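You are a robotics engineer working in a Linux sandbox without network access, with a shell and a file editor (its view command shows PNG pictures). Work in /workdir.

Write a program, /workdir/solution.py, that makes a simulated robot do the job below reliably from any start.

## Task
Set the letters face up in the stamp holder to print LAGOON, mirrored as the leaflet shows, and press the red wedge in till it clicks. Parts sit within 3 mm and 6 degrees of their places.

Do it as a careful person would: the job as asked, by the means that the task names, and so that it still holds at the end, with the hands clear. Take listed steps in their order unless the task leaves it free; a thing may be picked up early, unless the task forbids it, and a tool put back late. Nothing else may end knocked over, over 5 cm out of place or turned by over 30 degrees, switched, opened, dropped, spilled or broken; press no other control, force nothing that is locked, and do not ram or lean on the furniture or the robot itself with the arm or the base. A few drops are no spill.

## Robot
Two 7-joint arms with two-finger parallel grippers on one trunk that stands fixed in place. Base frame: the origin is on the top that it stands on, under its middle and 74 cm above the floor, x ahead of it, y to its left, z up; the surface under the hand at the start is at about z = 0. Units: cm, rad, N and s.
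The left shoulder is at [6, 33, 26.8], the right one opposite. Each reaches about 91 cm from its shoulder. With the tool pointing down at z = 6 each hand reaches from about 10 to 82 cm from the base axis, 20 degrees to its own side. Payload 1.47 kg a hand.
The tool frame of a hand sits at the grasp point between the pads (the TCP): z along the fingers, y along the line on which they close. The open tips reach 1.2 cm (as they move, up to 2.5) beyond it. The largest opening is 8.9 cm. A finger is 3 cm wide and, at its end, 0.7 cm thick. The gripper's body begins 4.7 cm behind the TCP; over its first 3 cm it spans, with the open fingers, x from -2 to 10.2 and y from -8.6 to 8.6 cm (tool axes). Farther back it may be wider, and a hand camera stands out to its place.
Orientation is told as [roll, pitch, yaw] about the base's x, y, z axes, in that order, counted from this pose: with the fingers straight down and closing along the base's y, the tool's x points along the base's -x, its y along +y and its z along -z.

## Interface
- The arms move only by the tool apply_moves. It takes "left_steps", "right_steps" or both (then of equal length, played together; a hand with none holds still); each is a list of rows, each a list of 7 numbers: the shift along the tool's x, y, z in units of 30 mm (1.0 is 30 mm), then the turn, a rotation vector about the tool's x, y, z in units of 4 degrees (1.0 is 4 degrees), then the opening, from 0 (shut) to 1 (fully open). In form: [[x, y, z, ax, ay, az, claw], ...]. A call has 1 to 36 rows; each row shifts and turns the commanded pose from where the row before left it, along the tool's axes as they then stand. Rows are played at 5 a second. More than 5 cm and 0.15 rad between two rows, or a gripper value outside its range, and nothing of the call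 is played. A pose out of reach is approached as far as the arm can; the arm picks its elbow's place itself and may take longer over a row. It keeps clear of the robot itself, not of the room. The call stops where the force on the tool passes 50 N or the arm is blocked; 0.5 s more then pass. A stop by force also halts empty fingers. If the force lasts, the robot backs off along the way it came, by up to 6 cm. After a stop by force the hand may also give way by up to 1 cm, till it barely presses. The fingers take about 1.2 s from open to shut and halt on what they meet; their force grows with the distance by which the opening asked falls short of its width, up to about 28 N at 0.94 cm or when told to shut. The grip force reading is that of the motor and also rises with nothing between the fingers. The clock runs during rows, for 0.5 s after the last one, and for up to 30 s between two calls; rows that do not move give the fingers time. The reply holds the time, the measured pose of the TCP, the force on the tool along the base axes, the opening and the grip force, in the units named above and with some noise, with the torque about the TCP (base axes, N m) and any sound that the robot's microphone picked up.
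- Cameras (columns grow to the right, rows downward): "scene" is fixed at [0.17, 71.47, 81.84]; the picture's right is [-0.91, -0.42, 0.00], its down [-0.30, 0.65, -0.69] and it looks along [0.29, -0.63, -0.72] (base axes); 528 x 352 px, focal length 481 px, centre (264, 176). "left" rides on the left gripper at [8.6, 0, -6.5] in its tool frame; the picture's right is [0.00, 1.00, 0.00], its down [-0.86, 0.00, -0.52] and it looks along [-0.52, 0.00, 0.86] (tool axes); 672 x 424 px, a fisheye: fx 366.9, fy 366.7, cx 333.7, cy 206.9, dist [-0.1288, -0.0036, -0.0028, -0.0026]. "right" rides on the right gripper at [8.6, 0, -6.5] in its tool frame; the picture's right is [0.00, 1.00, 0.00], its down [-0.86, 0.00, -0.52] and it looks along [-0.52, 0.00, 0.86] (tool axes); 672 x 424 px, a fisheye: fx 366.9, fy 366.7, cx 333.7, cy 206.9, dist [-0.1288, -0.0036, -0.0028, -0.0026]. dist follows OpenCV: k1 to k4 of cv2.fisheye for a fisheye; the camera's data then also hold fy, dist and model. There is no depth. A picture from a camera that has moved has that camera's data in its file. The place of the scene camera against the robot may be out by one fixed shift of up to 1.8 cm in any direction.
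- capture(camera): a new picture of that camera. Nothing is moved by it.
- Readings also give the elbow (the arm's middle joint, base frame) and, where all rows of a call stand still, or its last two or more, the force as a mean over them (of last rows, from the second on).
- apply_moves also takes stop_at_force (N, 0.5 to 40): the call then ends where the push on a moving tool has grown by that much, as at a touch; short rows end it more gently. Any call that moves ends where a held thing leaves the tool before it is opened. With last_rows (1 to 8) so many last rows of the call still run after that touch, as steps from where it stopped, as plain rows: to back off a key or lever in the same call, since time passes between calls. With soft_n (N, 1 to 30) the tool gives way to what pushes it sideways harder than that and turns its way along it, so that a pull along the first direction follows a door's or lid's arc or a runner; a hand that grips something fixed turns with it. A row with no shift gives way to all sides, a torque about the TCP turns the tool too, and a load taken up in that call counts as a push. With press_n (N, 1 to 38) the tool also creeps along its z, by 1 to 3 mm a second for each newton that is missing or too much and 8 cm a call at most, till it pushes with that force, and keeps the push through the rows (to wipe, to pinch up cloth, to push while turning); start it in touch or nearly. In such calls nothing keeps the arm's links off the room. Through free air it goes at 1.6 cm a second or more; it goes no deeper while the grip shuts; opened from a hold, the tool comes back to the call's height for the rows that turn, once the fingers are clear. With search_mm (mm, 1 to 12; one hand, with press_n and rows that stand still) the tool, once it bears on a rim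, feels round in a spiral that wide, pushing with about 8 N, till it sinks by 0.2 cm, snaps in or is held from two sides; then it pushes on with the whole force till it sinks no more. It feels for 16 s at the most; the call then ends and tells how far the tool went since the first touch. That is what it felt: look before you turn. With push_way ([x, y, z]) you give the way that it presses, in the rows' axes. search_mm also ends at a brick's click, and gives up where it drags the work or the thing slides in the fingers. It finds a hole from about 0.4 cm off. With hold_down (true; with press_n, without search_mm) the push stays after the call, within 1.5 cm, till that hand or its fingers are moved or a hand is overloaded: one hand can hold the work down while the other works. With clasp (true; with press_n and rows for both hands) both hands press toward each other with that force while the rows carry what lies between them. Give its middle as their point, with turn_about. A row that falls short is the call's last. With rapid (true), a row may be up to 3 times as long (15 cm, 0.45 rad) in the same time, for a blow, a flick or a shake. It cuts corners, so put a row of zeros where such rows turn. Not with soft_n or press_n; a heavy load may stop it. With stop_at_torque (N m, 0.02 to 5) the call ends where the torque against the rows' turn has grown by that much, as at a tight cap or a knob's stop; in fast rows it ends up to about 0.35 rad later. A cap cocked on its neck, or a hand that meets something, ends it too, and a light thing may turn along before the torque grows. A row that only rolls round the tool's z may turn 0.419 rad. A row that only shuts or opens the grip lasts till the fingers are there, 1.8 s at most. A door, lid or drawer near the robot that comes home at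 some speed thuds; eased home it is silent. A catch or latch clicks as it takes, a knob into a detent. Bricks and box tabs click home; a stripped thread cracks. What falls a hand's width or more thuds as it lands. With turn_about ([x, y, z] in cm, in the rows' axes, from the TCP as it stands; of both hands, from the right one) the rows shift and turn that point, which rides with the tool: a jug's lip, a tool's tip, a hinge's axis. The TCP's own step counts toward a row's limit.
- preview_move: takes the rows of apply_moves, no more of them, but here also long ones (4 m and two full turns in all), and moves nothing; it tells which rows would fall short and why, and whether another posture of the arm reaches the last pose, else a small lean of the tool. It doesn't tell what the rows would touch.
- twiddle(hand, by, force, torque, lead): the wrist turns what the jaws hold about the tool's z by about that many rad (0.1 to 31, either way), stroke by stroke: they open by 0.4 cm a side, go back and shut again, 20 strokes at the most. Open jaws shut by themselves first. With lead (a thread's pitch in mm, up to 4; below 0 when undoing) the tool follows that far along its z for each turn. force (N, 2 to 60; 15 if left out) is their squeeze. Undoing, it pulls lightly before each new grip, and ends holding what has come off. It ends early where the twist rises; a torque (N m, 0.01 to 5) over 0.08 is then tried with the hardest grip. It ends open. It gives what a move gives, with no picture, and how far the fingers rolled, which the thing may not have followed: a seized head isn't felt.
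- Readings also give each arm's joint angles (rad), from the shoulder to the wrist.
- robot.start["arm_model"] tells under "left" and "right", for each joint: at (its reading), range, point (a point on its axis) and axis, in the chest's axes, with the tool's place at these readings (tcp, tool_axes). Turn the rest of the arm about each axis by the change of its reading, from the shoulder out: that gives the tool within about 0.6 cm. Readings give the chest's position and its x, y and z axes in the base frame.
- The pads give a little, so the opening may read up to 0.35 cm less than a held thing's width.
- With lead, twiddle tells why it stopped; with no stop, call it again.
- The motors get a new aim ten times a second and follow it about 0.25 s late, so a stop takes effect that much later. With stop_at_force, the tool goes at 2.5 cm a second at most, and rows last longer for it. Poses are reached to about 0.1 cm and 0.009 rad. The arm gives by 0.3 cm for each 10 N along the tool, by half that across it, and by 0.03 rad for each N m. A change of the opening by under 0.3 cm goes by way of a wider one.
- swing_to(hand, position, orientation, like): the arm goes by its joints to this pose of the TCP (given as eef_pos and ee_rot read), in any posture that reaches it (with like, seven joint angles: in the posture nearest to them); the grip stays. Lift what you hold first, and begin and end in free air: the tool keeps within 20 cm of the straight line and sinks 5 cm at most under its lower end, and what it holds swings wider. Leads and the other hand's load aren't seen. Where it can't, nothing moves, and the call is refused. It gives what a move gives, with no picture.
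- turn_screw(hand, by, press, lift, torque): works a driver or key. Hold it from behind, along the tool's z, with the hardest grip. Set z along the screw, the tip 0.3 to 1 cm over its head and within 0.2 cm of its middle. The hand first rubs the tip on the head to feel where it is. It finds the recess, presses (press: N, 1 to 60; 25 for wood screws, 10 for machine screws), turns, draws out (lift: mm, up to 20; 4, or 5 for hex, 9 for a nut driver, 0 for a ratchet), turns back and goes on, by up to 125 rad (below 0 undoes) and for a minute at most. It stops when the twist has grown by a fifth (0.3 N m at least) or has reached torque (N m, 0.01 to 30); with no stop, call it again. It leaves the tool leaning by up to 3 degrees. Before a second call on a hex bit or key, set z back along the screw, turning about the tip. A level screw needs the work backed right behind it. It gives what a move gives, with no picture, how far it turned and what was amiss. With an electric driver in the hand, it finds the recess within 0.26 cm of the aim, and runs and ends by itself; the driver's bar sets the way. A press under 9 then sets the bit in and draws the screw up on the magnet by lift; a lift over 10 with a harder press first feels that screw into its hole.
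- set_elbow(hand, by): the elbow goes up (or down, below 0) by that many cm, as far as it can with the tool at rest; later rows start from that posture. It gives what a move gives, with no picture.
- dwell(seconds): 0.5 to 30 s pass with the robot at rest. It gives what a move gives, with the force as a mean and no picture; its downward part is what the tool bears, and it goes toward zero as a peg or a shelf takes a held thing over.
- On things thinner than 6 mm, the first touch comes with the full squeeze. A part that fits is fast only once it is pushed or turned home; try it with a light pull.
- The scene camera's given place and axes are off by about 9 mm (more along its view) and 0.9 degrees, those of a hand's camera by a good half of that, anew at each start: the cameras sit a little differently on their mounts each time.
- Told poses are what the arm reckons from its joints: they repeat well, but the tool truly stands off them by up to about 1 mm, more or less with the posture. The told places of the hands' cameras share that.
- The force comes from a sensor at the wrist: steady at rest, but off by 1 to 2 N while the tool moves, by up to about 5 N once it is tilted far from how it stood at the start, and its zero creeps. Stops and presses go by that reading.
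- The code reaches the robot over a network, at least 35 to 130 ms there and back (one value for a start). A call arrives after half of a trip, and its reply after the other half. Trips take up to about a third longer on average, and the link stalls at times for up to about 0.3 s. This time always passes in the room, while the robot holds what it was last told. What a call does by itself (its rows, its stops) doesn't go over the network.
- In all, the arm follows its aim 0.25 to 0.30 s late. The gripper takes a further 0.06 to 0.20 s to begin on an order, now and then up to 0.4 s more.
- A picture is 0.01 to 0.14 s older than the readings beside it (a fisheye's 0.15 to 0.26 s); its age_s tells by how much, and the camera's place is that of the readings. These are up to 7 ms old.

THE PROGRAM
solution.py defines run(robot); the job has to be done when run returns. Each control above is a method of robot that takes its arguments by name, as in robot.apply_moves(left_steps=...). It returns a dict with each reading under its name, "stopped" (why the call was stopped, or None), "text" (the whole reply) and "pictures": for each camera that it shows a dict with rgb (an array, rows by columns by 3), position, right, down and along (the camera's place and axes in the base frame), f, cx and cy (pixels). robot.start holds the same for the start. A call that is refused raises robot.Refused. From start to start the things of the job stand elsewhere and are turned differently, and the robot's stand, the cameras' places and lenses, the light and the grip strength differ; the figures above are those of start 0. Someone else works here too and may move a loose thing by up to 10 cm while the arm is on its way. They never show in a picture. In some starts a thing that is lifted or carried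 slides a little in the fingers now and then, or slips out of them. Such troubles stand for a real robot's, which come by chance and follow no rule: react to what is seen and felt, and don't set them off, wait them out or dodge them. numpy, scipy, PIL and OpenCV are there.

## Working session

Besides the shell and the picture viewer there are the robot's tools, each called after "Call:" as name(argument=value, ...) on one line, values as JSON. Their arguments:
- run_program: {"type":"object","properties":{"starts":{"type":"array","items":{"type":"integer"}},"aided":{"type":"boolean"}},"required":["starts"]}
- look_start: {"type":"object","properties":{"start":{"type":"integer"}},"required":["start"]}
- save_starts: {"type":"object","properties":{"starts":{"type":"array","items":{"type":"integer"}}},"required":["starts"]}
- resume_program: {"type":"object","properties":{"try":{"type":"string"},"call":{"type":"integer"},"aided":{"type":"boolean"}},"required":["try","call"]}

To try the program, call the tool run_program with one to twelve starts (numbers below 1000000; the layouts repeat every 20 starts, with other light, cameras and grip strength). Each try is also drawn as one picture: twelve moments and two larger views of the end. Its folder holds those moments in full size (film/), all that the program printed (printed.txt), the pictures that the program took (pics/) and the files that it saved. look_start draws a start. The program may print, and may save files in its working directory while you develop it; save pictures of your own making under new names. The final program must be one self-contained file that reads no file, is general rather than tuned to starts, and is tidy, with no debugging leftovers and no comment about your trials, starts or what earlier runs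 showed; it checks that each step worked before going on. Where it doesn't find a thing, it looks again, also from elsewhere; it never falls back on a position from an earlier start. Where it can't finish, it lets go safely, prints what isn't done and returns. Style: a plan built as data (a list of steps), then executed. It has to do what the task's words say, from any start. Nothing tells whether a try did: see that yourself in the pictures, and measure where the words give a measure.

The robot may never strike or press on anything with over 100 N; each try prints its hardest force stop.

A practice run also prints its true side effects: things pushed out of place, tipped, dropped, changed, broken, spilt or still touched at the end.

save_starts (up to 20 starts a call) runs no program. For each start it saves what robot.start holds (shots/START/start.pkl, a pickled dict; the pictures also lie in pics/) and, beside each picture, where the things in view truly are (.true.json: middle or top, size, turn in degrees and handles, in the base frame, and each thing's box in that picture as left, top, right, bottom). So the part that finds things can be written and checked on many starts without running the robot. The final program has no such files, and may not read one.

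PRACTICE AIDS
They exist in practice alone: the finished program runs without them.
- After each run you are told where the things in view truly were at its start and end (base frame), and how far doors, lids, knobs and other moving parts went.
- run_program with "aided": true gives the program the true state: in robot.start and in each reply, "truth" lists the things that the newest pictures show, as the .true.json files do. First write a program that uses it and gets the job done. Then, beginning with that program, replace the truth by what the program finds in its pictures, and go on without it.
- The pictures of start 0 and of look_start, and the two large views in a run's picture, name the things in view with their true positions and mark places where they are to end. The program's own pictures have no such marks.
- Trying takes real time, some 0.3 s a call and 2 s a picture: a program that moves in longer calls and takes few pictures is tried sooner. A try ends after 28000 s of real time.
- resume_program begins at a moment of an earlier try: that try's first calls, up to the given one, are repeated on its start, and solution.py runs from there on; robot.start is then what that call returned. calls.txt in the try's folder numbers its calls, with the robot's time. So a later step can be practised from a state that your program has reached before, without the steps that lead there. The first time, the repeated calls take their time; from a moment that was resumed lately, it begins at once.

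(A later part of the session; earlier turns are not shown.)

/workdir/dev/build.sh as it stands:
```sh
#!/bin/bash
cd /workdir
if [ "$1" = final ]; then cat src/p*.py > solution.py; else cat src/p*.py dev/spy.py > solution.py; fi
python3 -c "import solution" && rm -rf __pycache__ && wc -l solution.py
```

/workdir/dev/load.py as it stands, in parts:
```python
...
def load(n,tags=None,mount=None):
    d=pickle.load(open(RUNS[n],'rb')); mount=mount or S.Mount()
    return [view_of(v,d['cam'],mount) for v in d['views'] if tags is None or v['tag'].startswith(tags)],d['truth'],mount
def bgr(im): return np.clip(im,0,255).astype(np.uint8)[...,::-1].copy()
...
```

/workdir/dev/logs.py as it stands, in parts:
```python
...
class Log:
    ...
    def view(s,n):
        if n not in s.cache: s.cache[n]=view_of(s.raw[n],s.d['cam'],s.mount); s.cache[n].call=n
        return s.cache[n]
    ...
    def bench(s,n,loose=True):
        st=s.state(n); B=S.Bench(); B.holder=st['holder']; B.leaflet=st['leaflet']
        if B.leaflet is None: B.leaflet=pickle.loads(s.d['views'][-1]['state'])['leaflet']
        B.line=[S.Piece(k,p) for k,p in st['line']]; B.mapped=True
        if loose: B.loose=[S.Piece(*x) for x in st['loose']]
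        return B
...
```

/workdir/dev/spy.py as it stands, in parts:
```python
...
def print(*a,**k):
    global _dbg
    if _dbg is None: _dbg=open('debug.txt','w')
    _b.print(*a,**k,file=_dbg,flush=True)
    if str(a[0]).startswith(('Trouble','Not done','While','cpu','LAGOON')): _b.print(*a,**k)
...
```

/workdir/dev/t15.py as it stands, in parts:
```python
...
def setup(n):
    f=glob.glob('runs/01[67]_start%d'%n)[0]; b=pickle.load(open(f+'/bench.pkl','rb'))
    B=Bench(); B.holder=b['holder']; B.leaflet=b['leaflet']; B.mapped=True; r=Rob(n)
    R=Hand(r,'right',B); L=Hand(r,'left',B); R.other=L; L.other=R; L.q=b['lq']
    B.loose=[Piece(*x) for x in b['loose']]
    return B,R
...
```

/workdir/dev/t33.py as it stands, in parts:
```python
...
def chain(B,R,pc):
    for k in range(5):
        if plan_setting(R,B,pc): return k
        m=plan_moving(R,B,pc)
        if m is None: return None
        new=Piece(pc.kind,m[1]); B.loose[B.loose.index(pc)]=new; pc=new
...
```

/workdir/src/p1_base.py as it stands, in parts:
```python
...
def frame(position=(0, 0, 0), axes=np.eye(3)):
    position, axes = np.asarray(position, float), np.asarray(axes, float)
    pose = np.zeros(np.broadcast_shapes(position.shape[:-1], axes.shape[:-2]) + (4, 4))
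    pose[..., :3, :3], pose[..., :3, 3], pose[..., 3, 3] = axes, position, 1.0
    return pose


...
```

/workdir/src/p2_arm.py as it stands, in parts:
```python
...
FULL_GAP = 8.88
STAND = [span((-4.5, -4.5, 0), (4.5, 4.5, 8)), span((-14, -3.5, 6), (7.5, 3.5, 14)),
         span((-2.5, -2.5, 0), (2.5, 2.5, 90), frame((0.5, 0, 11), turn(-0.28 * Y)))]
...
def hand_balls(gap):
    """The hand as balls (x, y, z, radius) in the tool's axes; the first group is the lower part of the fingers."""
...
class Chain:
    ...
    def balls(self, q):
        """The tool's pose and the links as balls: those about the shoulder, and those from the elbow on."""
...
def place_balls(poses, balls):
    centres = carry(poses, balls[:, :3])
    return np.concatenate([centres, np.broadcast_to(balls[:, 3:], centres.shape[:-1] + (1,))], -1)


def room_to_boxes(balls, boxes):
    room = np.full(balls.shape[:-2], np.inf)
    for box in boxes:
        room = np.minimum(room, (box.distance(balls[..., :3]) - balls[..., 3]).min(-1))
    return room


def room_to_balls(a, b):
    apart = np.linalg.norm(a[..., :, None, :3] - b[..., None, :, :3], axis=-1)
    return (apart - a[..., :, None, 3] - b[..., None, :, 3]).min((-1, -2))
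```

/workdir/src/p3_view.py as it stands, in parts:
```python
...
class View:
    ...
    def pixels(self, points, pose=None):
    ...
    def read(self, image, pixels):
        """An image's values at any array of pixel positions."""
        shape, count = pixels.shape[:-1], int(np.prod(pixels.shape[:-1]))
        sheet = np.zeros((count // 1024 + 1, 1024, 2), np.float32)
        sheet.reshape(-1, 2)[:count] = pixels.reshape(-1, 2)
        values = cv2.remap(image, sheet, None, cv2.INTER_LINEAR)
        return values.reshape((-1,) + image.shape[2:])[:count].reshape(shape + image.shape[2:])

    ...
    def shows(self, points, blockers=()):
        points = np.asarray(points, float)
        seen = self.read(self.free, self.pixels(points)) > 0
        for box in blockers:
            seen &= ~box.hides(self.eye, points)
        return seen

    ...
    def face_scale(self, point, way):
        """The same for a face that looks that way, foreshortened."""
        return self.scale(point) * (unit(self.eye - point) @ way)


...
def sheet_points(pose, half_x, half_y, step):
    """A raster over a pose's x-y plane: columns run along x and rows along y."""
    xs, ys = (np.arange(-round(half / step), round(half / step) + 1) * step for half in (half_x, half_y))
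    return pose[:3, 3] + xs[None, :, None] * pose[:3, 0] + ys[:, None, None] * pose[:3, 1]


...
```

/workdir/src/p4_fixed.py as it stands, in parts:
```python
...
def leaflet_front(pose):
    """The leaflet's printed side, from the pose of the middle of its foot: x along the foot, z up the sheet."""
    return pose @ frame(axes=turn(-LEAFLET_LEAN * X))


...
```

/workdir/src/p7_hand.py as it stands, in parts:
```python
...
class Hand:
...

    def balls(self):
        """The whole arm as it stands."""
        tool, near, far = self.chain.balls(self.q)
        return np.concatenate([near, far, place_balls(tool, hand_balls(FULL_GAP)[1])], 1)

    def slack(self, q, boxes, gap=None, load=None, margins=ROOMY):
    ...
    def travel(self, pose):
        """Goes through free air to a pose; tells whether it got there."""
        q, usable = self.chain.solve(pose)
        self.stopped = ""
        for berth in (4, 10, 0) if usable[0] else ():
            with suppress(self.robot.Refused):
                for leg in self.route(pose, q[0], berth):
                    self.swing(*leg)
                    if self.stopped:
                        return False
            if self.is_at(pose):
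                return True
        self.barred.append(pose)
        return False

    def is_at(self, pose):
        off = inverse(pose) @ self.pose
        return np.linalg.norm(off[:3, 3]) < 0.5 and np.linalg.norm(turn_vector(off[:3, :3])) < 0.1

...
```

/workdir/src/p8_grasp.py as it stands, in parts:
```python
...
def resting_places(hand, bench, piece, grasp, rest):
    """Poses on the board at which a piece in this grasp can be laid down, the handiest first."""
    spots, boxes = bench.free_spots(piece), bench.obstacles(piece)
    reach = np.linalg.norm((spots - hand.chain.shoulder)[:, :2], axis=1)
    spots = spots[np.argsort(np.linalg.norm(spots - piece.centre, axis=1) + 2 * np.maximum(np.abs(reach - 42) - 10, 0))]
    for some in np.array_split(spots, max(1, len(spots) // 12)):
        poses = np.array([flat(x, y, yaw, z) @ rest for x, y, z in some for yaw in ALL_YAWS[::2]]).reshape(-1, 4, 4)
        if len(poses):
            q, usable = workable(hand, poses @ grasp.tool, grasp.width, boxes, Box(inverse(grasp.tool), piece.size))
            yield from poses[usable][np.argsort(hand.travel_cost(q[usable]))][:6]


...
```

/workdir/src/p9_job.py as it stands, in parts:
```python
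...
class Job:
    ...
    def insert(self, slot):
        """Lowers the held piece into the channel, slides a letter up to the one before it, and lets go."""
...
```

```bash
cd /workdir; python3 dev/jumps.py runs/025_start*; python3 dev/odd.py runs/025_start25 | cut -c1-170; python3 - <<'E'
import pickle,numpy as np
d=pickle.load(open('runs/025_start25/log.pkl','rb'))
k=[i for i,c in enumerate(d['calls']) if not c[3] and 'other arm' in (c[4].get('stopped') or '')][0]
for c in d['calls'][k-5:k+10]:
    r=c[4]
    if c[1]=='capture': continue
    print(c[0],c[1],c[3],np.round(c[2].get('position',0),1),np.round(c[2].get('like',0),2),'R',r['right_eef_pos'],r['right_joint angles'],r['right_wrist_force'],'L',r['left_eef_pos'],r['left_joint angles'],r['left_wrist_force'],(r['stopped'] or '')[:50],r['time'])
E
```

```text
== 025_start20 ['88 the L slipped out of the fingers'] []
== 025_start24 ['219 the wedge slipped out of the fingers'] []
== 025_start25 ['87 stopped (left hand): the arm was blocked (arm near the other arm); the commanded pose is now the measured one'] []
== 025_start27 ['101 not in sight: G'] ['g 71-74 [37.1 22.3  1.4]->[43.8 26.4  1.4] near 8.0']
== 025_start29 ['125 the L slipped out of the fingers', '240 the A slipped out of the fingers'] []
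== 025_start34 ['92 the L slipped out of the fingers', '372 the N slipped out of the fingers'] []
== 025_start38 [] []
== 025_start39 [] []
== runs/025_start25
   [87] t132 swing_to stopped (left hand): the arm was blocked (arm near the other [] pos [33.73, 11.69, 9.43] F [-0.5, -1.3, -0.5] gap 2.8
Trouble at 'set the L (piece 1)': stopped (left hand): the arm was blocked (arm near the other arm); the commanded pose is now the measured one
   [88] t133 apply_moves  [] pos [33.75, 11.7, 9.68] F [-0.4, -0.9, -0.3] gap 2.8 SHORT
   [88] REFUSED swing_to it found no way there; nothing moved [33.6  12.    9.02] [ 1.33  0.99  0.    1.16 -0.67  1.83  2.49]
   [88] REFUSED swing_to it found no way there; nothing moved [33.6  12.    9.02] [ 1.33  0.99  0.    1.16 -0.67  1.83  2.49]
   [88] REFUSED swing_to it found no way there; nothing moved [33.6  12.    9.02] [ 1.33  0.99  0.    1.16 -0.67  1.83  2.49]
While laying a piece down: there is no free way for the arm
   [92] t141 apply_moves  [] pos [33.74, 11.7, 9.15] F [-0.3, -1.1, -0.2] gap 3.88 SHORT
   [221] held G shift [-0.03  0.    0.27] turn [-0.03  0.23  0.03] sup 0.86 first 0.81 true g blo [36.8, -14.2, 7.9] tilt0 yaw-90.0 [ 36.83 -14.21   7.88]
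   [242] held O shift [-0.    0.01  0.47] turn [ 0.03  0.13 -0.01] sup 0.84 first 0.27 true o blo [36.9, -11.6, 7.8] tilt0 yaw-90.0 [ 36.87 -11.63   7.76]
   [313] t458 row 13 force ['heard: snap'] pos [36.85, -4.51, 6.98] F [-1.2, -0.6, 0.0] gap 2.8
cpu 30 calls 329 time 484
82 apply_moves None 0 0 R [19.28, 16.31, 6.13] [1.435, 0.319, -0.023, 2.232, -0.991, 0.545, -1.215] [-0.3, -0.5, 1.0] L [-4.01, 83.99, 38.0] [-1.644, 0.169, -0.138, 1.4, 0.024, 1.573, 1.62] [0.3, -0.1, -0.6]  120.3
83 apply_moves None 0 0 R [19.3, 16.28, 3.2] [1.443, 0.394, -0.042, 2.217, -1.07, 0.501, -1.127] [0.3, -0.8, 0.9] L [-4.01, 83.99, 38.01] [-1.644, 0.169, -0.138, 1.4, 0.024, 1.573, 1.62] [0.2, -0.4, -0.6]  122.2
84 apply_moves None 0 0 R [19.3, 16.28, 3.22] [1.443, 0.394, -0.042, 2.217, -1.07, 0.501, -1.127] [0.3, -1.0, 1.2] L [-4.01, 83.99, 38.0] [-1.644, 0.169, -0.138, 1.4, 0.024, 1.573, 1.62] [0.3, -0.1, -0.4]  123.6
85 apply_moves None 0 0 R [19.33, 16.22, 8.14] [1.408, 0.269, 0.009, 2.241, -0.944, 0.576, -1.272] [0.5, -0.8, 0.4] L [-4.01, 83.99, 38.0] [-1.644, 0.169, -0.138, 1.4, 0.024, 1.573, 1.62] [0.4, -0.4, -0.4]  125.1
86 swing_to None [29.  -9.3 20. ] [ 0.8  -0.45  0.    2.56  0.    1.04 -0.  ] R [29.03, -9.29, 20.05] [0.777, -0.445, 0.023, 2.55, 0.009, 1.04, -0.009] [0.3, -0.2, 0.4] L [-4.01, 83.99, 38.0] [-1.644, 0.169, -0.138, 1.4, 0.024, 1.573, 1.62] [0.5, -0.1, -0.6]  127.9
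87 swing_to None [33.6 12.   9. ] [ 1.33  0.99  0.    1.16 -0.67  1.83  2.49] R [33.73, 11.69, 9.43] [1.326, 0.937, -0.005, 1.22, -0.667, 1.785, 2.492] [-0.5, -1.3, -0.5] L [-4.02, 83.99, 38.01] [-1.644, 0.169, -0.138, 1.4, 0.024, 1.573, 1.62] [0.6, 0.1, -0.3] stopped (left hand): the arm was blocked (arm near 132.2
88 apply_moves None 0 0 R [33.75, 11.7, 9.68] [1.328, 0.934, -0.005, 1.22, -0.667, 1.789, 2.489] [-0.4, -0.9, -0.3] L [-4.01, 83.99, 38.0] [-1.644, 0.169, -0.138, 1.4, 0.024, 1.573, 1.62] [0.8, 0.1, -0.3]  133.0
88 swing_to refused [33.6 12.   9. ] [ 1.33  0.99  0.    1.16 -0.67  1.83  2.49] R [33.75, 11.7, 9.68] [1.328, 0.934, -0.005, 1.22, -0.667, 1.789, 2.489] [-0.4, -0.9, -0.3] L [-4.01, 83.99, 38.0] [-1.644, 0.169, -0.138, 1.4, 0.024, 1.573, 1.62] [0.8, 0.1, -0.3]  133.0
88 swing_to refused [33.6 12.   9. ] [ 1.33  0.99  0.    1.16 -0.67  1.83  2.49] R [33.75, 11.7, 9.68] [1.328, 0.934, -0.005, 1.22, -0.667, 1.789, 2.489] [-0.4, -0.9, -0.3] L [-4.01, 83.99, 38.0] [-1.644, 0.169, -0.138, 1.4, 0.024, 1.573, 1.62] [0.8, 0.1, -0.3]  133.0
88 swing_to refused [33.6 12.   9. ] [ 1.33  0.99  0.    1.16 -0.67  1.83  2.49] R [33.75, 11.7, 9.68] [1.328, 0.934, -0.005, 1.22, -0.667, 1.789, 2.489] [-0.4, -0.9, -0.3] L [-4.01, 83.99, 38.0] [-1.644, 0.169, -0.138, 1.4, 0.024, 1.573, 1.62] [0.8, 0.1, -0.3]  133.0
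89 apply_moves None 0 0 R [33.73, 11.76, 4.02] [1.326, 1.04, -0.01, 1.194, -0.656, 1.723, 2.536] [-0.5, -1.0, 0.9] L [-4.01, 83.99, 38.0] [-1.644, 0.169, -0.138, 1.4, 0.024, 1.573, 1.62] [0.9, -0.1, -0.2] stopped in row 17 (right hand): the force on the t 137.7
90 apply_moves None 0 0 R [33.73, 11.76, 4.01] [1.326, 1.04, -0.01, 1.194, -0.656, 1.723, 2.536] [-0.3, -1.0, -0.1] L [-4.01, 83.99, 38.0] [-1.644, 0.169, -0.138, 1.4, 0.024, 1.573, 1.62] [0.5, 0.2, -0.2]  139.2
91 apply_moves None 0 0 R [33.7, 11.69, 9.01] [1.335, 0.942, -0.017, 1.223, -0.658, 1.777, 2.492] [-0.5, -1.0, -0.4] L [-4.01, 83.99, 38.0] [-1.644, 0.169, -0.138, 1.4, 0.024, 1.573, 1.62] [0.7, -0.2, -0.2]  140.2
92 apply_moves None 0 0 R [33.74, 11.7, 9.15] [1.335, 0.942, -0.017, 1.22, -0.658, 1.778, 2.491] [-0.3, -1.1, -0.2] L [-4.01, 83.99, 38.0] [-1.644, 0.169, -0.138, 1.4, 0.024, 1.573, 1.62] [0.6, 0.0, 0.1]  141.1
93 apply_moves None 0 0 R [33.74, 11.7, 9.15] [1.335, 0.942, -0.017, 1.222, -0.658, 1.778, 2.491] [-0.3, -0.9, -0.2] L [-4.01, 83.99, 38.0] [-1.644, 0.169, -0.138, 1.4, 0.024, 1.573, 1.62] [0.7, 0.1, -0.1]  142.9
```

```bash
cd /workdir && cat dev/t23.py | head -30; cat > dev/t34.py <<'E'
from t15 import *
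B,R=setup(5); rows=[]
def parts(q,lq,gap):
    R.other.q=np.array(lq); tool,near,far=R.chain.balls(np.array(q)); f,b=hand_balls(gap); f,b=place_balls(tool,f),place_balls(tool,b)
    O=R.other.balls(); W=np.concatenate([b,far,near,f[:,::7]],1)
    ap=np.linalg.norm(W[0,:,None,:3]-O[0,None,:,:3],axis=-1)-W[0,:,None,3]-O[0,None,:,3]; i,j=np.unravel_index(ap.argmin(),ap.shape)
    nm=lambda i:'body%d'%i if i<b.shape[1] else 'far%d'%(i-b.shape[1]) if i<b.shape[1]+far.shape[1] else 'near/f%d'%(i-b.shape[1]-far.shape[1])
    return round(float(ap.min()),1),nm(i),int(j),round(float(room_to_boxes(W,STAND)[0]),1)
for f in sorted(glob.glob('runs/02[0-9]_start*/log.pkl')):
    d=pickle.load(open(f,'rb'))
    for c in d['calls']:
        r=c[4]
        if c[1]!='swing_to' or c[2]['hand']!='right': continue
        q=c[2]['like'] if c[3] else r['right_joint angles']
        if q[0]<0.9: continue
        rows.append((*parts(q,r['left_joint angles'],r['right_finger_gap']),'REFUSED' if c[3] else 'blocked' if 'arm' in (r['stopped'] or '') and 'blocked' in r['stopped'] else 'ok',f[5:-8],c[0],np.round(q,2).tolist()))
rows=list({(r[5],str(r[7]),r[4]):r for r in rows}.values()); rows.sort()
for r in rows[:36]: print(*r)
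import collections
for lo,hi in ((0,4),(4,5),(5,6),(6,7),(7,8),(8,10),(10,14),(14,99)): print(lo,hi,collections.Counter(r[4] for r in rows if lo<=r[0]<hi))
E
python3 dev/t34.py
```

```text
from logs import *
from S import *
import glob
for f in sorted(glob.glob(sys.argv[1])):
    L=Log(f); n0=int(f.split('start')[1]); start=pickle.load(open('shots/%d/start.pkl'%(n0%20),'rb')); ch=Chain(start,'right')
    prev=None; seen=set()
    for n,k,kw,ref,rep in L.calls:
        if k=='swing_to' and kw['hand']=='right' and prev is not None:
            q0=np.array(prev['right_joint angles']); q1=np.array(kw['like'])
            way=q0+np.linspace(0,1,30)[:,None]*(q1-q0); T=ch.forward(way)[0]; P=T[:,:3,3]
            d=unit(P[-1]-P[0]); t=np.clip((P-P[0])@d,0,np.linalg.norm(P[-1]-P[0])); dev=np.linalg.norm(P-P[0]-t[:,None]*d,axis=1).max()
            sink=min(P[0,2],P[-1,2])-P[:,2].min(); held=0.3<prev['right_finger_gap']<3 and prev['right_gripper_force']>5
            key=tuple(q1.round(2))
            if (ref and key not in seen) or (not ref and (dev>17 or sink>3 or held and P[-1,2]<9.6)):
                print(f[-2:],n,'REF' if ref else ' ok','held' if held else '    ','dev %.0f sink %.1f'%(dev,sink),P[0].round(0),'->',P[-1].round(0),'lean %.0f->%.0f'%tuple(np.degrees(np.arctan2(T[[0,-1],2,0],-T[[0,-1],2,2]))),q0.round(1),q1.round(1))
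            seen.add(key)
        if not ref and k!='capture': prev=rep
3.0 body3 6 9.1 ok 020_start5 108 [1.37, 0.16, 0.05, 2.08, -0.7, 0.68, 1.41]
3.1 body23 6 16.3 REFUSED 025_start34 114 [1.22, 0.29, 0.0, 1.81, 0.61, 0.91, -1.49]
3.1 body24 6 14.9 REFUSED 025_start29 145 [1.18, 0.41, 0.0, 1.6, 0.58, 1.12, -1.69]
3.1 body24 6 15.0 REFUSED 023_start16 190 [1.18, 0.41, 0.0, 1.61, 0.58, 1.12, -1.69]
3.1 body28 3 11.7 ok 020_start1 138 [1.36, 0.48, 0.03, 1.81, -0.03, 0.86, -1.74]
3.1 body34 6 8.8 REFUSED 020_start5 81 [1.4, 0.64, 0.0, 1.79, -0.97, 1.39, 2.47]
3.1 body34 7 2.3 ok 020_start0 254 [1.56, 0.41, 0.01, 1.96, -0.4, 1.19, 2.58]
3.1 body34 8 2.3 ok 024_start21 375 [1.63, 0.56, 0.01, 1.9, -0.81, 1.49, 2.6]
3.1 body7 3 11.5 ok 025_start20 127 [1.35, 0.49, 0.04, 1.73, 0.07, 1.17, 0.3]
3.1 body7 6 4.4 ok 020_start2 119 [1.51, 0.11, 0.06, 2.1, -0.67, 0.9, 1.72]
3.2 body10 2 11.2 ok 020_start1 318 [1.38, 0.49, 0.02, 1.79, -0.0, 0.86, -2.97]
3.2 body10 3 2.4 ok 020_start0 171 [1.51, 0.26, 0.06, 2.17, -0.39, 0.56, -2.04]
3.2 body10 4 3.1 ok 020_start0 170 [1.52, 0.16, 0.06, 2.14, -0.32, 0.68, -2.11]
3.2 body10 4 3.1 ok 020_start0 174 [1.49, 0.16, 0.09, 2.14, -0.33, 0.68, -2.1]
3.2 body23 6 12.8 ok 020_start0 159 [1.26, 0.15, 0.08, 2.16, 0.6, 0.43, -1.0]
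3.2 body23 6 13.0 ok 025_start20 109 [1.3, 0.16, 0.03, 2.15, 0.6, 0.43, -1.01]
3.2 body24 6 14.9 REFUSED 025_start24 239 [1.18, 0.41, 0.0, 1.6, 0.58, 1.12, -1.69]
3.2 body27 11 11.6 REFUSED 025_start20 108 [1.25, 0.62, 0.0, 1.07, 0.26, 1.4, -1.41]
3.2 body27 11 11.8 REFUSED 020_start0 158 [1.25, 0.6, 0.0, 1.11, 0.26, 1.38, -1.41]
3.2 body34 6 7.1 ok 021_start9 285 [1.38, 0.83, -0.02, 1.43, -0.61, 1.75, 2.58]
3.2 body34 7 2.3 ok 020_start4 39 [1.5, 0.4, 0.04, 1.96, -0.29, 1.25, 2.75]
3.2 body7 3 11.5 ok 025_start20 51 [1.36, 0.49, 0.03, 1.72, 0.08, 1.17, 0.29]
3.2 body7 6 4.2 ok 022_start12 348 [1.5, 0.11, 0.08, 2.1, -0.67, 0.9, 1.74]
3.2 body7 6 4.3 ok 022_start12 112 [1.44, 0.11, 0.14, 2.11, -0.68, 0.9, 1.74]
3.2 body7 6 4.4 ok 024_start22 83 [1.44, 0.11, 0.14, 2.1, -0.68, 0.91, 1.74]
3.2 body7 6 4.5 ok 024_start32 113 [1.51, 0.11, 0.07, 2.1, -0.68, 0.9, 1.73]
3.2 far9 6 6.9 REFUSED 025_start25 88 [1.33, 0.99, 0.0, 1.16, -0.67, 1.83, 2.49]
3.2 near/f20 6 15.2 REFUSED 020_start1 382 [1.33, 0.29, 0.0, 1.61, 0.08, 0.98, -0.28]
3.2 near/f20 6 15.5 REFUSED 024_start21 179 [1.33, 0.28, 0.0, 1.63, 0.08, 0.98, -0.28]
3.2 near/f27 1 6.5 ok 023_start19 173 [1.38, 0.36, 0.05, 2.22, 1.52, 0.58, -2.28]
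3.3 body28 3 11.8 ok 024_start21 77 [1.36, 0.47, 0.03, 1.81, -0.02, 0.86, -1.74]
3.3 body28 3 12.0 ok 024_start21 212 [1.34, 0.47, 0.05, 1.81, -0.04, 0.86, -1.73]
3.3 body28 3 12.1 ok 020_start1 266 [1.33, 0.47, 0.07, 1.81, -0.04, 0.87, -1.72]
3.3 body28 3 12.2 ok 020_start1 46 [1.32, 0.47, 0.08, 1.81, -0.04, 0.86, -1.72]
3.3 body6 2 4.4 ok 020_start1 39 [1.51, 0.28, -0.02, 2.25, -1.05, 0.38, 1.66]
3.3 far9 6 7.3 REFUSED 020_start5 178 [1.33, 0.92, 0.0, 1.09, -0.24, 1.6, 2.69]
0 4 Counter({'ok': 52, 'REFUSED': 20, 'blocked': 1})
4 5 Counter({'ok': 47, 'REFUSED': 15})
5 6 Counter({'ok': 28, 'REFUSED': 14})
6 7 Counter({'ok': 29, 'REFUSED': 1})
7 8 Counter({'ok': 20, 'REFUSED': 3})
8 10 Counter({'ok': 56})
10 14 Counter({'ok': 128, 'REFUSED': 1})
14 99 Counter({'ok': 743, 'REFUSED': 3})
```

```bash
cd /workdir && python3 - <<'E'
def sub(f,a,b):
    f='src/'+f+'.py'; s=open(f).read(); assert s.count(a)==1,(f,a,s.count(a)); open(f,'w').write(s.replace(a,b))
sub('p7_hand','''    def balls(self):
        """The whole arm as it stands."""
        tool, near, far = self.chain.balls(self.q)
        return np.concatenate([near, far, place_balls(tool, hand_balls(FULL_GAP)[1])], 1)
''','''    def balls(self, q=None):
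        """The whole arm in these postures, or as it stands."""
        tool, near, far = self.chain.balls(self.q if q is None else q)
        return np.concatenate([near, far, place_balls(tool, hand_balls(FULL_GAP)[1])], 1)
''')
sub('p7_hand','''                    if self.stopped:
                        return False
            if self.is_at(pose):
''','''                    if self.stopped:
                        break
            if self.stopped:
                break
            if self.is_at(pose):
''')
sub('p8_grasp','''            yield from poses[usable]''','''            usable &= room_to_balls(hand.balls(q), hand.other.balls()) > 7
            yield from poses[usable]''')
E
sed -n '/def travel(self/,/def is_at/p' src/p7_hand.py; python3 dev/t15.py | grep -v "tips 0.*-> .* 0 lean" | cut -c1-120; dev/build.sh
```

```text
    def travel(self, pose):
        """Goes through free air to a pose; tells whether it got there."""
        q, usable = self.chain.solve(pose)
        self.stopped = ""
        for berth in (4, 10, 0) if usable[0] else ():
            with suppress(self.robot.Refused):
                for leg in self.route(pose, q[0], berth):
                    self.swing(*leg)
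                    if self.stopped:
                        break
            if self.stopped:
                break
            if self.is_at(pose):
                return True
        self.barred.append(pose)
        return False

    def is_at(self, pose):
0 G [10.5 21.4  1.2] tips 1 lean -15 roll -0 hold 2.6 w 2.4 -> [26.8 12.1  2.4] 1 lean -15 roll 0 t0.8
0 G [26.8 12.1  2.4] tips 1 lean -30 roll 0 hold 2.3 w 2.8 -> [16.8  6.2  2.4] 0 lean 60 roll 0 t0.3
1 O [15.8 22.8  1.4] tips 1 lean 0 roll 0 hold 2.6 w 2.4 -> [22.   4.2  2.6] 1 lean -0 roll 0 t0.8
1 O [22.   4.2  2.6] tips 1 lean -30 roll 0 hold 2.4 w 2.6 -> [22.   8.2  2.4] 0 lean 60 roll 0 t0.3
3 O [ 46.6 -15.    1.7] tips 1 lean -3 roll -0 hold 2.7 w 2.6 -> [39.6 -9.9  2.6] 1 lean 15 roll 0 t1.0
3 O [39.6 -9.9  2.6] tips 1 lean -30 roll 0 hold 2.4 w 2.6 -> [ 41.6 -11.9   2.4] 0 lean 60 roll 0 t0.3
5 L [20.7 16.8  0.9] tips 1 lean -30 roll -0 hold 1.1 w 2.8 -> [36.5  8.   2.4] 0 lean 60 roll 0 t0.2
6 A [ 32.5 -45.6   1.1] tips 1 lean -30 roll -0 hold 2.0 w 2.8 -> [ 42.  -39.9   2.4] 0 lean 60 roll 0 t0.3
6 O [32.2 -5.8  3.9] tips 1 lean 2 roll 1 hold 1.1 w 2.8 -> [39.9  0.   2.5] 1 lean 45 roll 0 t1.3
6 O [39.9  0.   2.5] tips 1 lean 60 roll 0 hold 2.5 w 2.8 -> [41.9 -3.9  2.4] 0 lean -30 roll 0 t0.3
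7 G [37.1 22.   1.4] tips 1 lean -0 roll -0 hold 2.6 w 2.4 -> [26.8 11.8  2.6] 1 lean 0 roll 0 t0.7
7 G [26.8 11.8  2.6] tips 1 lean 60 roll 0 hold 2.2 w 2.4 -> [36.8  7.8  2.4] 0 lean -30 roll 0 t0.3
7 wedge [ 52.3 -16.9   0.7] tips 1 lean 45 roll 0 hold 0.5 w 2.8 -> [ 44.8 -16.2   1.9] 1 lean 45 roll 0 t2.8
7 wedge [ 44.8 -16.2   1.9] tips 1 lean -30 roll 0 hold 0.5 w 2.8 -> [ 46.8 -14.2   2.3] 0 lean 60 roll 0 t0.3
8 G [15.1 12.2  1.4] tips 1 lean -0 roll -0 hold 2.8 w 2.4 -> [23.7 -2.   2.6] 1 lean 0 roll 0 t0.7
8 G [23.7 -2.   2.6] tips 1 lean -30 roll 0 hold 2.4 w 2.4 -> [21.7 -1.9  2.4] 0 lean 60 roll 0 t0.3
8 O [46.5 -5.1  1.4] tips 1 lean -0 roll -0 hold 2.1 w 2.6 -> [39.7 -8.1  2.6] 1 lean -0 roll 0 t1.2
8 O [39.7 -8.1  2.6] tips 1 lean -30 roll 0 hold 2.4 w 2.6 -> [41.7 -6.1  2.4] 0 lean 60 roll 0 t0.3
9 O [ 34.5 -40.8   1.4] tips 1 lean -30 roll 0 hold 2.4 w 2.6 -> [ 36.9 -29.    2.4] 0 lean 60 roll 0 t0.3
9 O [27.1 -1.   4. ] tips 1 lean -13 roll 1 hold 1.0 w 2.8 -> [24.7  6.9  2.5] 1 lean 30 roll 0 t1.4
9 O [24.7  6.9  2.5] tips 1 lean -30 roll 0 hold 2.0 w 2.8 -> [18.7  2.9  2.4] 0 lean 60 roll 0 t0.3
9 wedge [ 10.6 -21.8   1.4] tips 1 lean -30 roll 0 hold 2.7 w 2.2 -> [18.8 -5.1  2.6] 1 lean -30 roll 0 t1.0
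9 wedge [18.8 -5.1  2.6] tips 1 lean 60 roll 0 hold 1.0 w 1.4 -> [24.7  6.9  2.3] 0 lean -30 roll 0 t0.3
11 O [ 37.8 -56.9   1.3] tips 1 lean -30 roll 0 hold 2.5 w 2.8 -> [ 39.6 -50.1   2.4] 0 lean 60 roll 0 t0.3
11 N [ 32.8 -56.9   1. ] tips 1 lean -30 roll 0 hold 1.6 w 2.8 -> [ 39.6 -50.1   2.4] 0 lean 60 roll 0 t0.2
13 wedge [ 21.8 -26.4   0.7] tips 1 lean -15 roll 0 hold 1.1 w 2.8 -> [ 28.7 -11.    1.9] 1 lean -15 roll 0 t0.8
13 wedge [ 28.7 -11.    1.9] tips 1 lean -30 roll 0 hold 0.5 w 2.8 -> [ 26.7 -13.    2.3] 0 lean 60 roll 0 t0.3
14 A [ 41.5 -40.2   1.1] tips 1 lean -30 roll 0 hold 2.0 w 2.8 -> [ 36.8 -21.1   2.4] 0 lean 60 roll 0 t0.3
17 wedge [10.7  5.6  0.7] tips 1 lean -15 roll 0 hold 1.1 w 2.8 -> [24.5  4.9  1.9] 1 lean -15 roll 0 t0.7
17 wedge [24.5  4.9  1.9] tips 1 lean -30 roll 0 hold 0.5 w 2.8 -> [28.6  0.9  2.3] 0 lean 60 roll 0 t0.3
18 N [ 21.3 -14.2   1. ] tips 1 lean 0 roll 0 hold 2.6 w 2.8 -> [28.6 -3.   2.2] 1 lean -0 roll 0 t0.9
18 N [28.6 -3.   2.2] tips 1 lean -30 roll 0 hold 0.7 w 2.8 -> [26.7  3.   2.4] 0 lean 60 roll 0 t0.3
19 O [ 46.7 -12.7   1.4] tips 1 lean 0 roll -0 hold 2.1 w 2.6 -> [ 42.  -18.1   2.6] 1 lean -0 roll 0 t1.1
19 O [ 42.  -18.1   2.6] tips 1 lean 60 roll 0 hold 2.1 w 2.6 -> [ 40.  -24.1   2.4] 0 lean -30 roll 0 t0.3
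28 G [15.4 12.2  1.4] tips 1 lean -0 roll -0 hold 2.8 w 2.4 -> [21.9 -2.   2.6] 1 lean 0 roll 0 t0.8
28 G [21.9 -2.   2.6] tips 1 lean -30 roll 0 hold 2.4 w 2.4 -> [21.9 -2.   2.4] 0 lean 60 roll 0 t0.3
28 O [46.7 -5.   1.4] tips 1 lean 0 roll 0 hold 2.1 w 2.6 -> [39.9 -8.   2.6] 1 lean -0 roll 0 t1.4
28 O [39.9 -8.   2.6] tips 1 lean -30 roll 0 hold 2.4 w 2.6 -> [41.9 -6.   2.4] 0 lean 60 roll 0 t0.3
1886 solution.py
```

```bash
cd /workdir && cat > /tmp/a.py <<'E'
import sys; sys.path.insert(0,'/workdir/dev')
from logs import *
from S import *
import glob
acc=0; wt=0
for f in sorted(glob.glob('runs/02[45]_start*'))[:1]+['runs/025_start38']:
    L=Log(f); B=L.bench(max(L.raw)); F=leaflet_front(B.leaflet)
    P=F@frame((0,0,13.2),np.c_[X,-Z,Y]); pts=sheet_points(P,22,14.5,0.032)
    best=np.zeros(pts.shape[:2]); out=np.zeros(pts.shape,np.float32)
    for n in L.raw:
        v=L.view(n); c=pts[::8,::8]; s=v.face_scale(c,-F[:3,1])*v.shows(c)
        s=cv2.resize(np.float32(s),pts.shape[1::-1],interpolation=cv2.INTER_NEAREST); m=s>best*1.15
        if m.mean()>0.01:
            out[m]=v.read(v.rgb,v.pixels(pts[m])); best[m]=s[m]
cv2.imwrite('m.png',bgr(out))
E
python3 /tmp/a.py
```

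```text
(no output)
```

View /workdir/m.png

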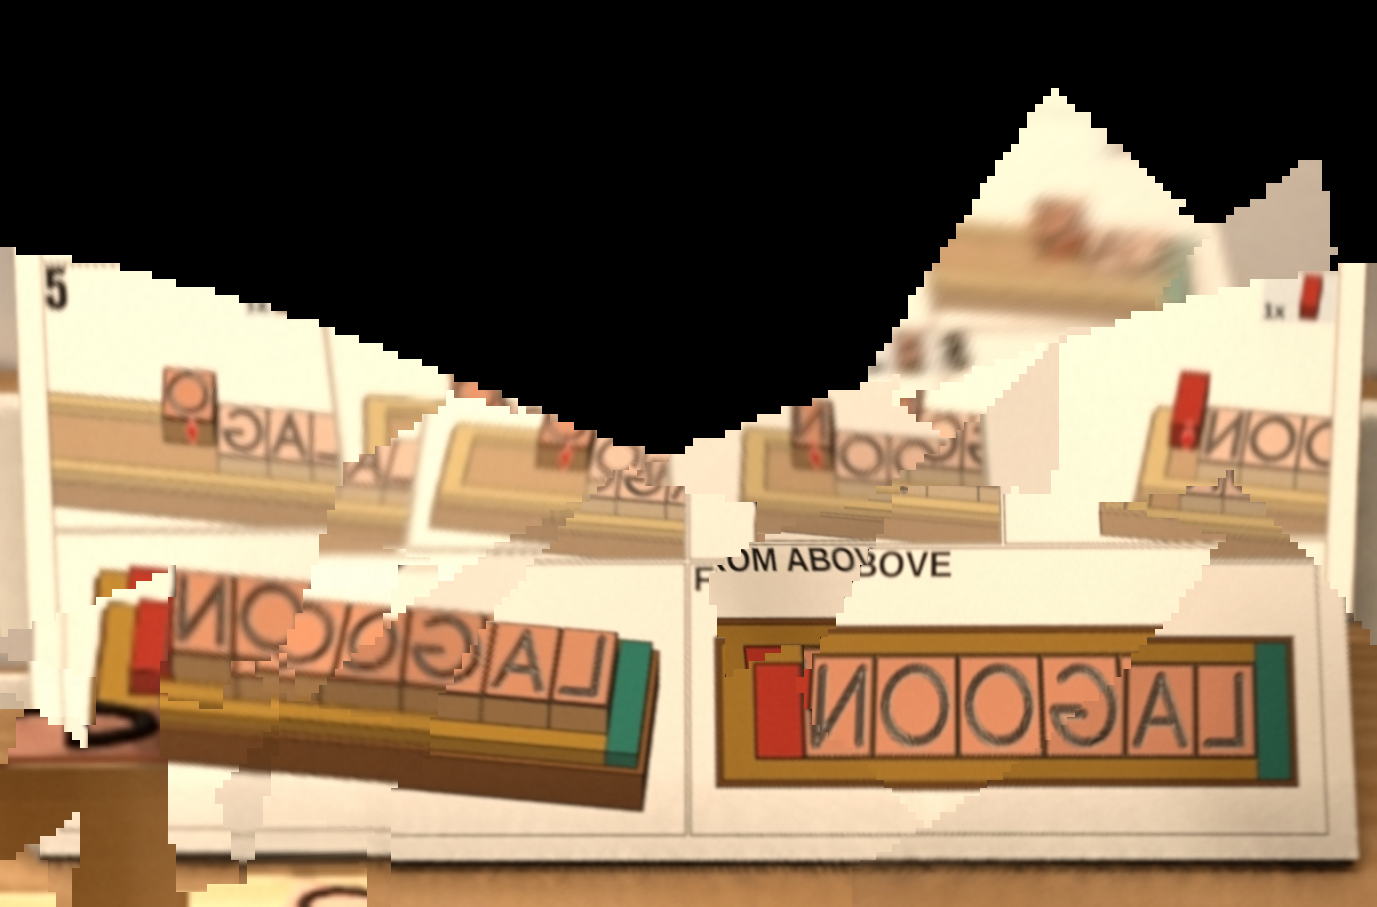

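Call:
run_program(starts=[46,48,30,33,35,36], aided=true)

```text
start 46: the program ran to its end; ended at 635 s after 438 calls; force stops 0; side effects: none; picture: runs/026_start46/film.png
truly, at the start (base frame, cm): letter l block middle [25.4, -3.4, 2.4], turned -160.0 degrees; letter a block middle [32.3, -45.7, 1.1], turned -1.0 degrees; letter g block middle [22.6, -19.1, 2.4], turned 6.0 degrees; letter o block middle [17.1, -31.1, 1.7], turned 76.0 degrees; letter o block middle [29.6, 2.7, 2.4], turned -37.0 degrees; letter n block middle [31.3, -27.7, 2.4], turned -170.0 degrees; red locking wedge middle [38.0, -18.2, 2.3], turned 89.0 degrees; letter stamp leaflet middle [56.4, -7.6, 13.3], turned -90.0 degrees; letter e block middle [34.3, 14.0, 2.4], turned -90.0 degrees; letter m block middle [24.3, 5.5, 2.4], turned -90.0 degrees; stamp holder middle [31.8, -12.0, 2.6], turned -90.0 degrees; stamp project board middle [31.8, -12.0, 1.0], turned -90.0 degrees; letter c block middle [28.8, -37.0, 2.4], turned -90.0 degrees
truly, at the end (base frame, cm): letter l block middle [31.9, -18.6, 4.4], turned -90.0 degrees; letter a block middle [31.9, -16.7, 4.4], turned -90.0 degrees; letter g block middle [31.9, -14.4, 4.4], turned -90.0 degrees; letter o block middle [31.9, -9.4, 4.4], turned 90.0 degrees; letter o block middle [31.9, -12.0, 4.4], turned 90.0 degrees; letter n block middle [31.9, -7.1, 4.4], turned 90.0 degrees; red locking wedge middle [31.8, -5.3, 4.3], turned 90.0 degrees; letter c block middle [28.8, -37.0, 2.4], turned -90.0 degrees; stamp holder middle [31.9, -12.0, 2.6], turned -90.0 degrees; stamp project board middle [31.8, -12.0, 1.0], turned -90.0 degrees
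Trouble at 'set the O (piece 4)': the fingers did not close on the O
LAGOON is set and the wedge has clicked.
cpu 48 calls 438 time 635

start 48: the program ran to its end; ended at 742 s after 534 calls; force stops 0; side effects: none; picture: runs/026_start48/film.png
truly, at the start (base frame, cm): letter l block middle [41.3, 6.2, 2.4], turned -56.0 degrees; letter a block middle [39.1, -21.4, 2.4], turned -113.0 degrees; letter g block middle [15.2, 12.2, 1.4], turned 72.0 degrees; letter o block middle [40.5, -39.4, 2.4], turned 60.0 degrees; letter o block middle [46.7, -5.0, 1.4], turned -80.0 degrees; letter n block middle [43.1, -14.6, 2.4], turned -20.0 degrees; red locking wedge middle [38.5, -45.7, 1.1], turned -22.0 degrees; letter e block middle [34.3, 14.0, 2.4], turned -90.0 degrees; letter m block middle [24.3, 5.5, 2.4], turned -90.0 degrees; letter c block middle [28.8, -37.0, 2.4], turned -90.0 degrees; stamp holder middle [31.8, -12.0, 2.6], turned -90.0 degrees; letter stamp leaflet middle [57.8, -12.0, 13.3], turned -90.0 degrees; stamp project board middle [31.8, -12.0, 1.0], turned -90.0 degrees
truly, at the end (base frame, cm): letter l block middle [31.8, -18.6, 4.4], turned -90.0 degrees; letter a block middle [31.9, -16.7, 4.4], turned -90.0 degrees; letter g block middle [31.9, -14.4, 4.4], turned -90.0 degrees; letter o block middle [31.8, -12.0, 4.4], turned -90.0 degrees; letter o block middle [31.8, -9.4, 4.4], turned 90.0 degrees; letter n block middle [31.9, -7.1, 4.4], turned -90.0 degrees; red locking wedge middle [31.9, -5.3, 4.3], turned 90.0 degrees; letter c block middle [28.8, -37.0, 2.4], turned -90.0 degrees; stamp holder middle [31.9, -12.0, 2.6], turned -90.0 degrees; stamp project board middle [31.8, -12.0, 1.0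], turned -90.0 degrees
Trouble at 'set the O (piece 4)': the O slipped out of the fingers
Trouble at 'set the N (piece 6)': the N slipped out of the fingers
LAGOON is set and the wedge has clicked.
cpu 60 calls 533 time 742

start 30: the program ran to its end; ended at 298 s after 220 calls; force stops 0; side effects: none; picture: runs/026_start30/film.png
truly, at the start (base frame, cm): letter l block middle [44.9, -16.6, 2.4], turned 124.0 degrees; letter a block middle [38.8, -9.3, 2.4], turned 57.0 degrees; letter g block middle [43.0, 7.7, 2.4], turned -75.0 degrees; letter o block middle [49.1, -50.7, 2.4], turned -15.0 degrees; letter o block middle [26.6, 6.3, 2.4], turned 140.0 degrees; letter n block middle [47.1, -41.2, 2.4], turned -111.0 degrees; red locking wedge middle [46.7, -12.3, 2.3], turned -76.0 degrees; letter e block middle [39.3, 4.0, 2.4], turned -90.0 degrees; stamp holder middle [36.8, -22.0, 2.6], turned -90.0 degrees; stamp project board middle [36.8, -22.0, 1.0], turned -90.0 degrees; letter m block middle [29.3, -4.5, 2.4], turned -90.0 degrees; letter stamp leaflet middle [62.2, -20.3, 13.3], turned -93.0 degrees; letter c block middle [33.8, -47.0, 2.4], turned -90.0 degrees
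truly, at the end (base frame, cm): letter l block middle [36.8, -28.6, 4.4], turned -90.0 degrees; letter a block middle [36.9, -26.7, 4.4], turned -90.0 degrees; letter g block middle [36.8, -24.4, 4.4], turned -90.0 degrees; letter o block middle [36.8, -22.0, 4.4], turned 90.0 degrees; letter o block middle [36.8, -19.4, 4.4], turned -90.0 degrees; letter n block middle [36.9, -17.2, 4.4], turned 90.0 degrees; red locking wedge middle [36.8, -15.3, 4.3], turned -90.0 degrees; letter c block middle [33.8, -47.0, 2.4], turned -90.0 degrees; stamp holder middle [36.8, -22.0, 2.6], turned -90.0 degrees; stamp project board middle [36.8, -22.0, 1.0], turned -90.0 degrees; letter stamp leaflet middle [62.2, -20.3, 13.3], turned -93.0 degrees
LAGOON is set and the wedge has clicked.
cpu 17 calls 220 time 298

start 33: the program ran to its end; ended at 577 s after 408 calls; force stops 0; side effects: none; picture: runs/026_start33/film.png
truly, at the start (base frame, cm): letter l block middle [38.8, 5.3, 2.4], turned -7.0 degrees; letter a block middle [47.3, -37.2, 2.4], turned -170.0 degrees; letter g block middle [39.8, 23.6, 2.4], turned -43.0 degrees; letter o block middle [35.4, -20.9, 2.4], turned -177.0 degrees; letter o block middle [48.4, 1.3, 2.4], turned 97.0 degrees; letter n block middle [40.5, -34.9, 2.4], turned 180.0 degrees; red locking wedge middle [21.9, -26.4, 0.7], turned -157.0 degrees; stamp holder middle [36.8, -7.0, 2.6], turned -90.0 degrees; letter c block middle [33.8, -32.0, 2.4], turned -90.0 degrees; letter e block middle [39.3, 19.0, 2.4], turned -90.0 degrees; letter stamp leaflet middle [61.6, -6.6, 13.3], turned -89.0 degrees; letter m block middle [29.3, 10.5, 2.4], turned -90.0 degrees; stamp project board middle [36.8, -7.0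, 1.0], turned -90.0 degrees
truly, at the end (base frame, cm): letter l block middle [36.8, -13.6, 4.4], turned -90.0 degrees; letter a block middle [36.9, -11.7, 4.4], turned -90.0 degrees; letter g block middle [36.9, -9.4, 4.4], turned -90.0 degrees; letter o block middle [36.8, -7.0, 4.4], turned 90.0 degrees; letter o block middle [36.8, -4.4, 4.4], turned 90.0 degrees; letter n block middle [36.9, -2.2, 4.4], turned -90.0 degrees; red locking wedge middle [36.8, -0.3, 4.3], turned 90.0 degrees; letter c block middle [33.8, -32.0, 2.4], turned -90.0 degrees
Trouble at 'set the wedge (piece 7)': the fingers can't get down beside the wedge
LAGOON is set and the wedge has clicked.
cpu 38 calls 405 time 577

start 35: the program ran to its end; ended at 448 s after 320 calls; force stops 0; side effects: none; picture: runs/026_start35/film.png
truly, at the start (base frame, cm): letter l block middle [37.3, -1.9, 2.4], turned -88.0 degrees; letter a block middle [34.7, 4.9, 2.4], turned 80.0 degrees; letter g block middle [33.1, -14.8, 2.4], turned -8.0 degrees; letter o block middle [21.3, -4.1, 2.4], turned 60.0 degrees; letter o block middle [15.8, -3.9, 2.4], turned -112.0 degrees; letter n block middle [36.1, -40.2, 1.2], turned 81.0 degrees; red locking wedge middle [32.8, 22.3, 2.3], turned 110.0 degrees; letter stamp leaflet middle [52.9, -10.1, 13.3], turned -92.0 degrees; letter e block middle [29.3, 19.0, 2.4], turned -90.0 degrees; letter m block middle [19.3, 10.5, 2.4], turned -90.0 degrees; letter c block middle [23.8, -32.0, 2.4], turned -90.0 degrees; stamp holder middle [26.8, -7.0, 2.6], turned -90.0 degrees; stamp project board middle [26.8, -7.0, 1.0], turned -90.0 degrees
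truly, at the end (base frame, cm): letter l block middle [26.8, -13.6, 4.4], turned -90.0 degrees; letter a block middle [26.9, -11.7, 4.4], turned -90.0 degrees; letter g block middle [26.9, -9.4, 4.4], turned -90.0 degrees; letter o block middle [26.8, -7.0, 4.4], turned -90.0 degrees; letter o block middle [26.9, -4.4, 4.4], turned -89.0 degrees; letter n block middle [26.9, -2.1, 4.4], turned -89.0 degrees; red locking wedge middle [26.9, -0.3, 4.3], turned -90.0 degrees; letter c block middle [23.8, -32.0, 2.4], turned -90.0 degrees; letter stamp leaflet middle [52.9, -10.1, 13.3], turned -92.0 degrees
Trouble at 'find the pieces': not in sight: wedge
LAGOON is set and the wedge has clicked.
cpu 68 calls 299 time 448

start 36: the program ran to its end; ended at 415 s after 324 calls; force stops 0; side effects: none; picture: runs/026_start36/film.png
truly, at the start (base frame, cm): letter l block middle [17.3, -6.6, 2.4], turned 26.0 degrees; letter a block middle [17.5, -31.5, 2.4], turned -8.0 degrees; letter g block middle [36.7, 5.3, 2.4], turned -127.0 degrees; letter o block middle [37.8, -26.8, 2.4], turned 33.0 degrees; letter o block middle [17.5, 18.0, 2.4], turned -56.0 degrees; letter n block middle [33.8, -15.5, 2.4], turned -142.0 degrees; red locking wedge middle [24.8, 23.2, 2.3], turned -173.0 degrees; letter stamp leaflet middle [51.1, -10.7, 13.3], turned -90.0 degrees; stamp holder middle [26.8, -7.0, 2.6], turned -90.0 degrees; letter e block middle [29.3, 19.0, 2.4], turned -90.0 degrees; stamp project board middle [26.8, -7.0, 1.0], turned -90.0 degrees; letter m block middle [19.3, 10.5, 2.4], turned -90.0 degrees; letter c block middle [23.8, -32.0, 2.4], turned -90.0 degrees
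truly, at the end (base frame, cm): letter l block middle [26.8, -13.6, 4.4], turned -90.0 degrees; letter a block middle [26.8, -11.7, 4.4], turned -90.0 degrees; letter g block middle [26.8, -9.4, 4.4], turned -90.0 degrees; letter o block middle [26.8, -7.0, 4.4], turned -90.0 degrees; letter o block middle [26.8, -4.4, 4.4], turned 90.0 degrees; letter n block middle [26.8, -2.1, 4.4], turned 89.0 degrees; red locking wedge middle [26.8, -0.3, 4.3], turned 89.0 degrees; letter c block middle [23.8, -32.0, 2.4], turned -90.0 degrees; letter stamp leaflet middle [51.1, -10.7, 13.3], turned -90.0 degrees
Trouble at 'set the O (piece 4)': the O is no longer where it was
LAGOON is set and the wedge has clicked.
cpu 27 calls 291 time 415
```

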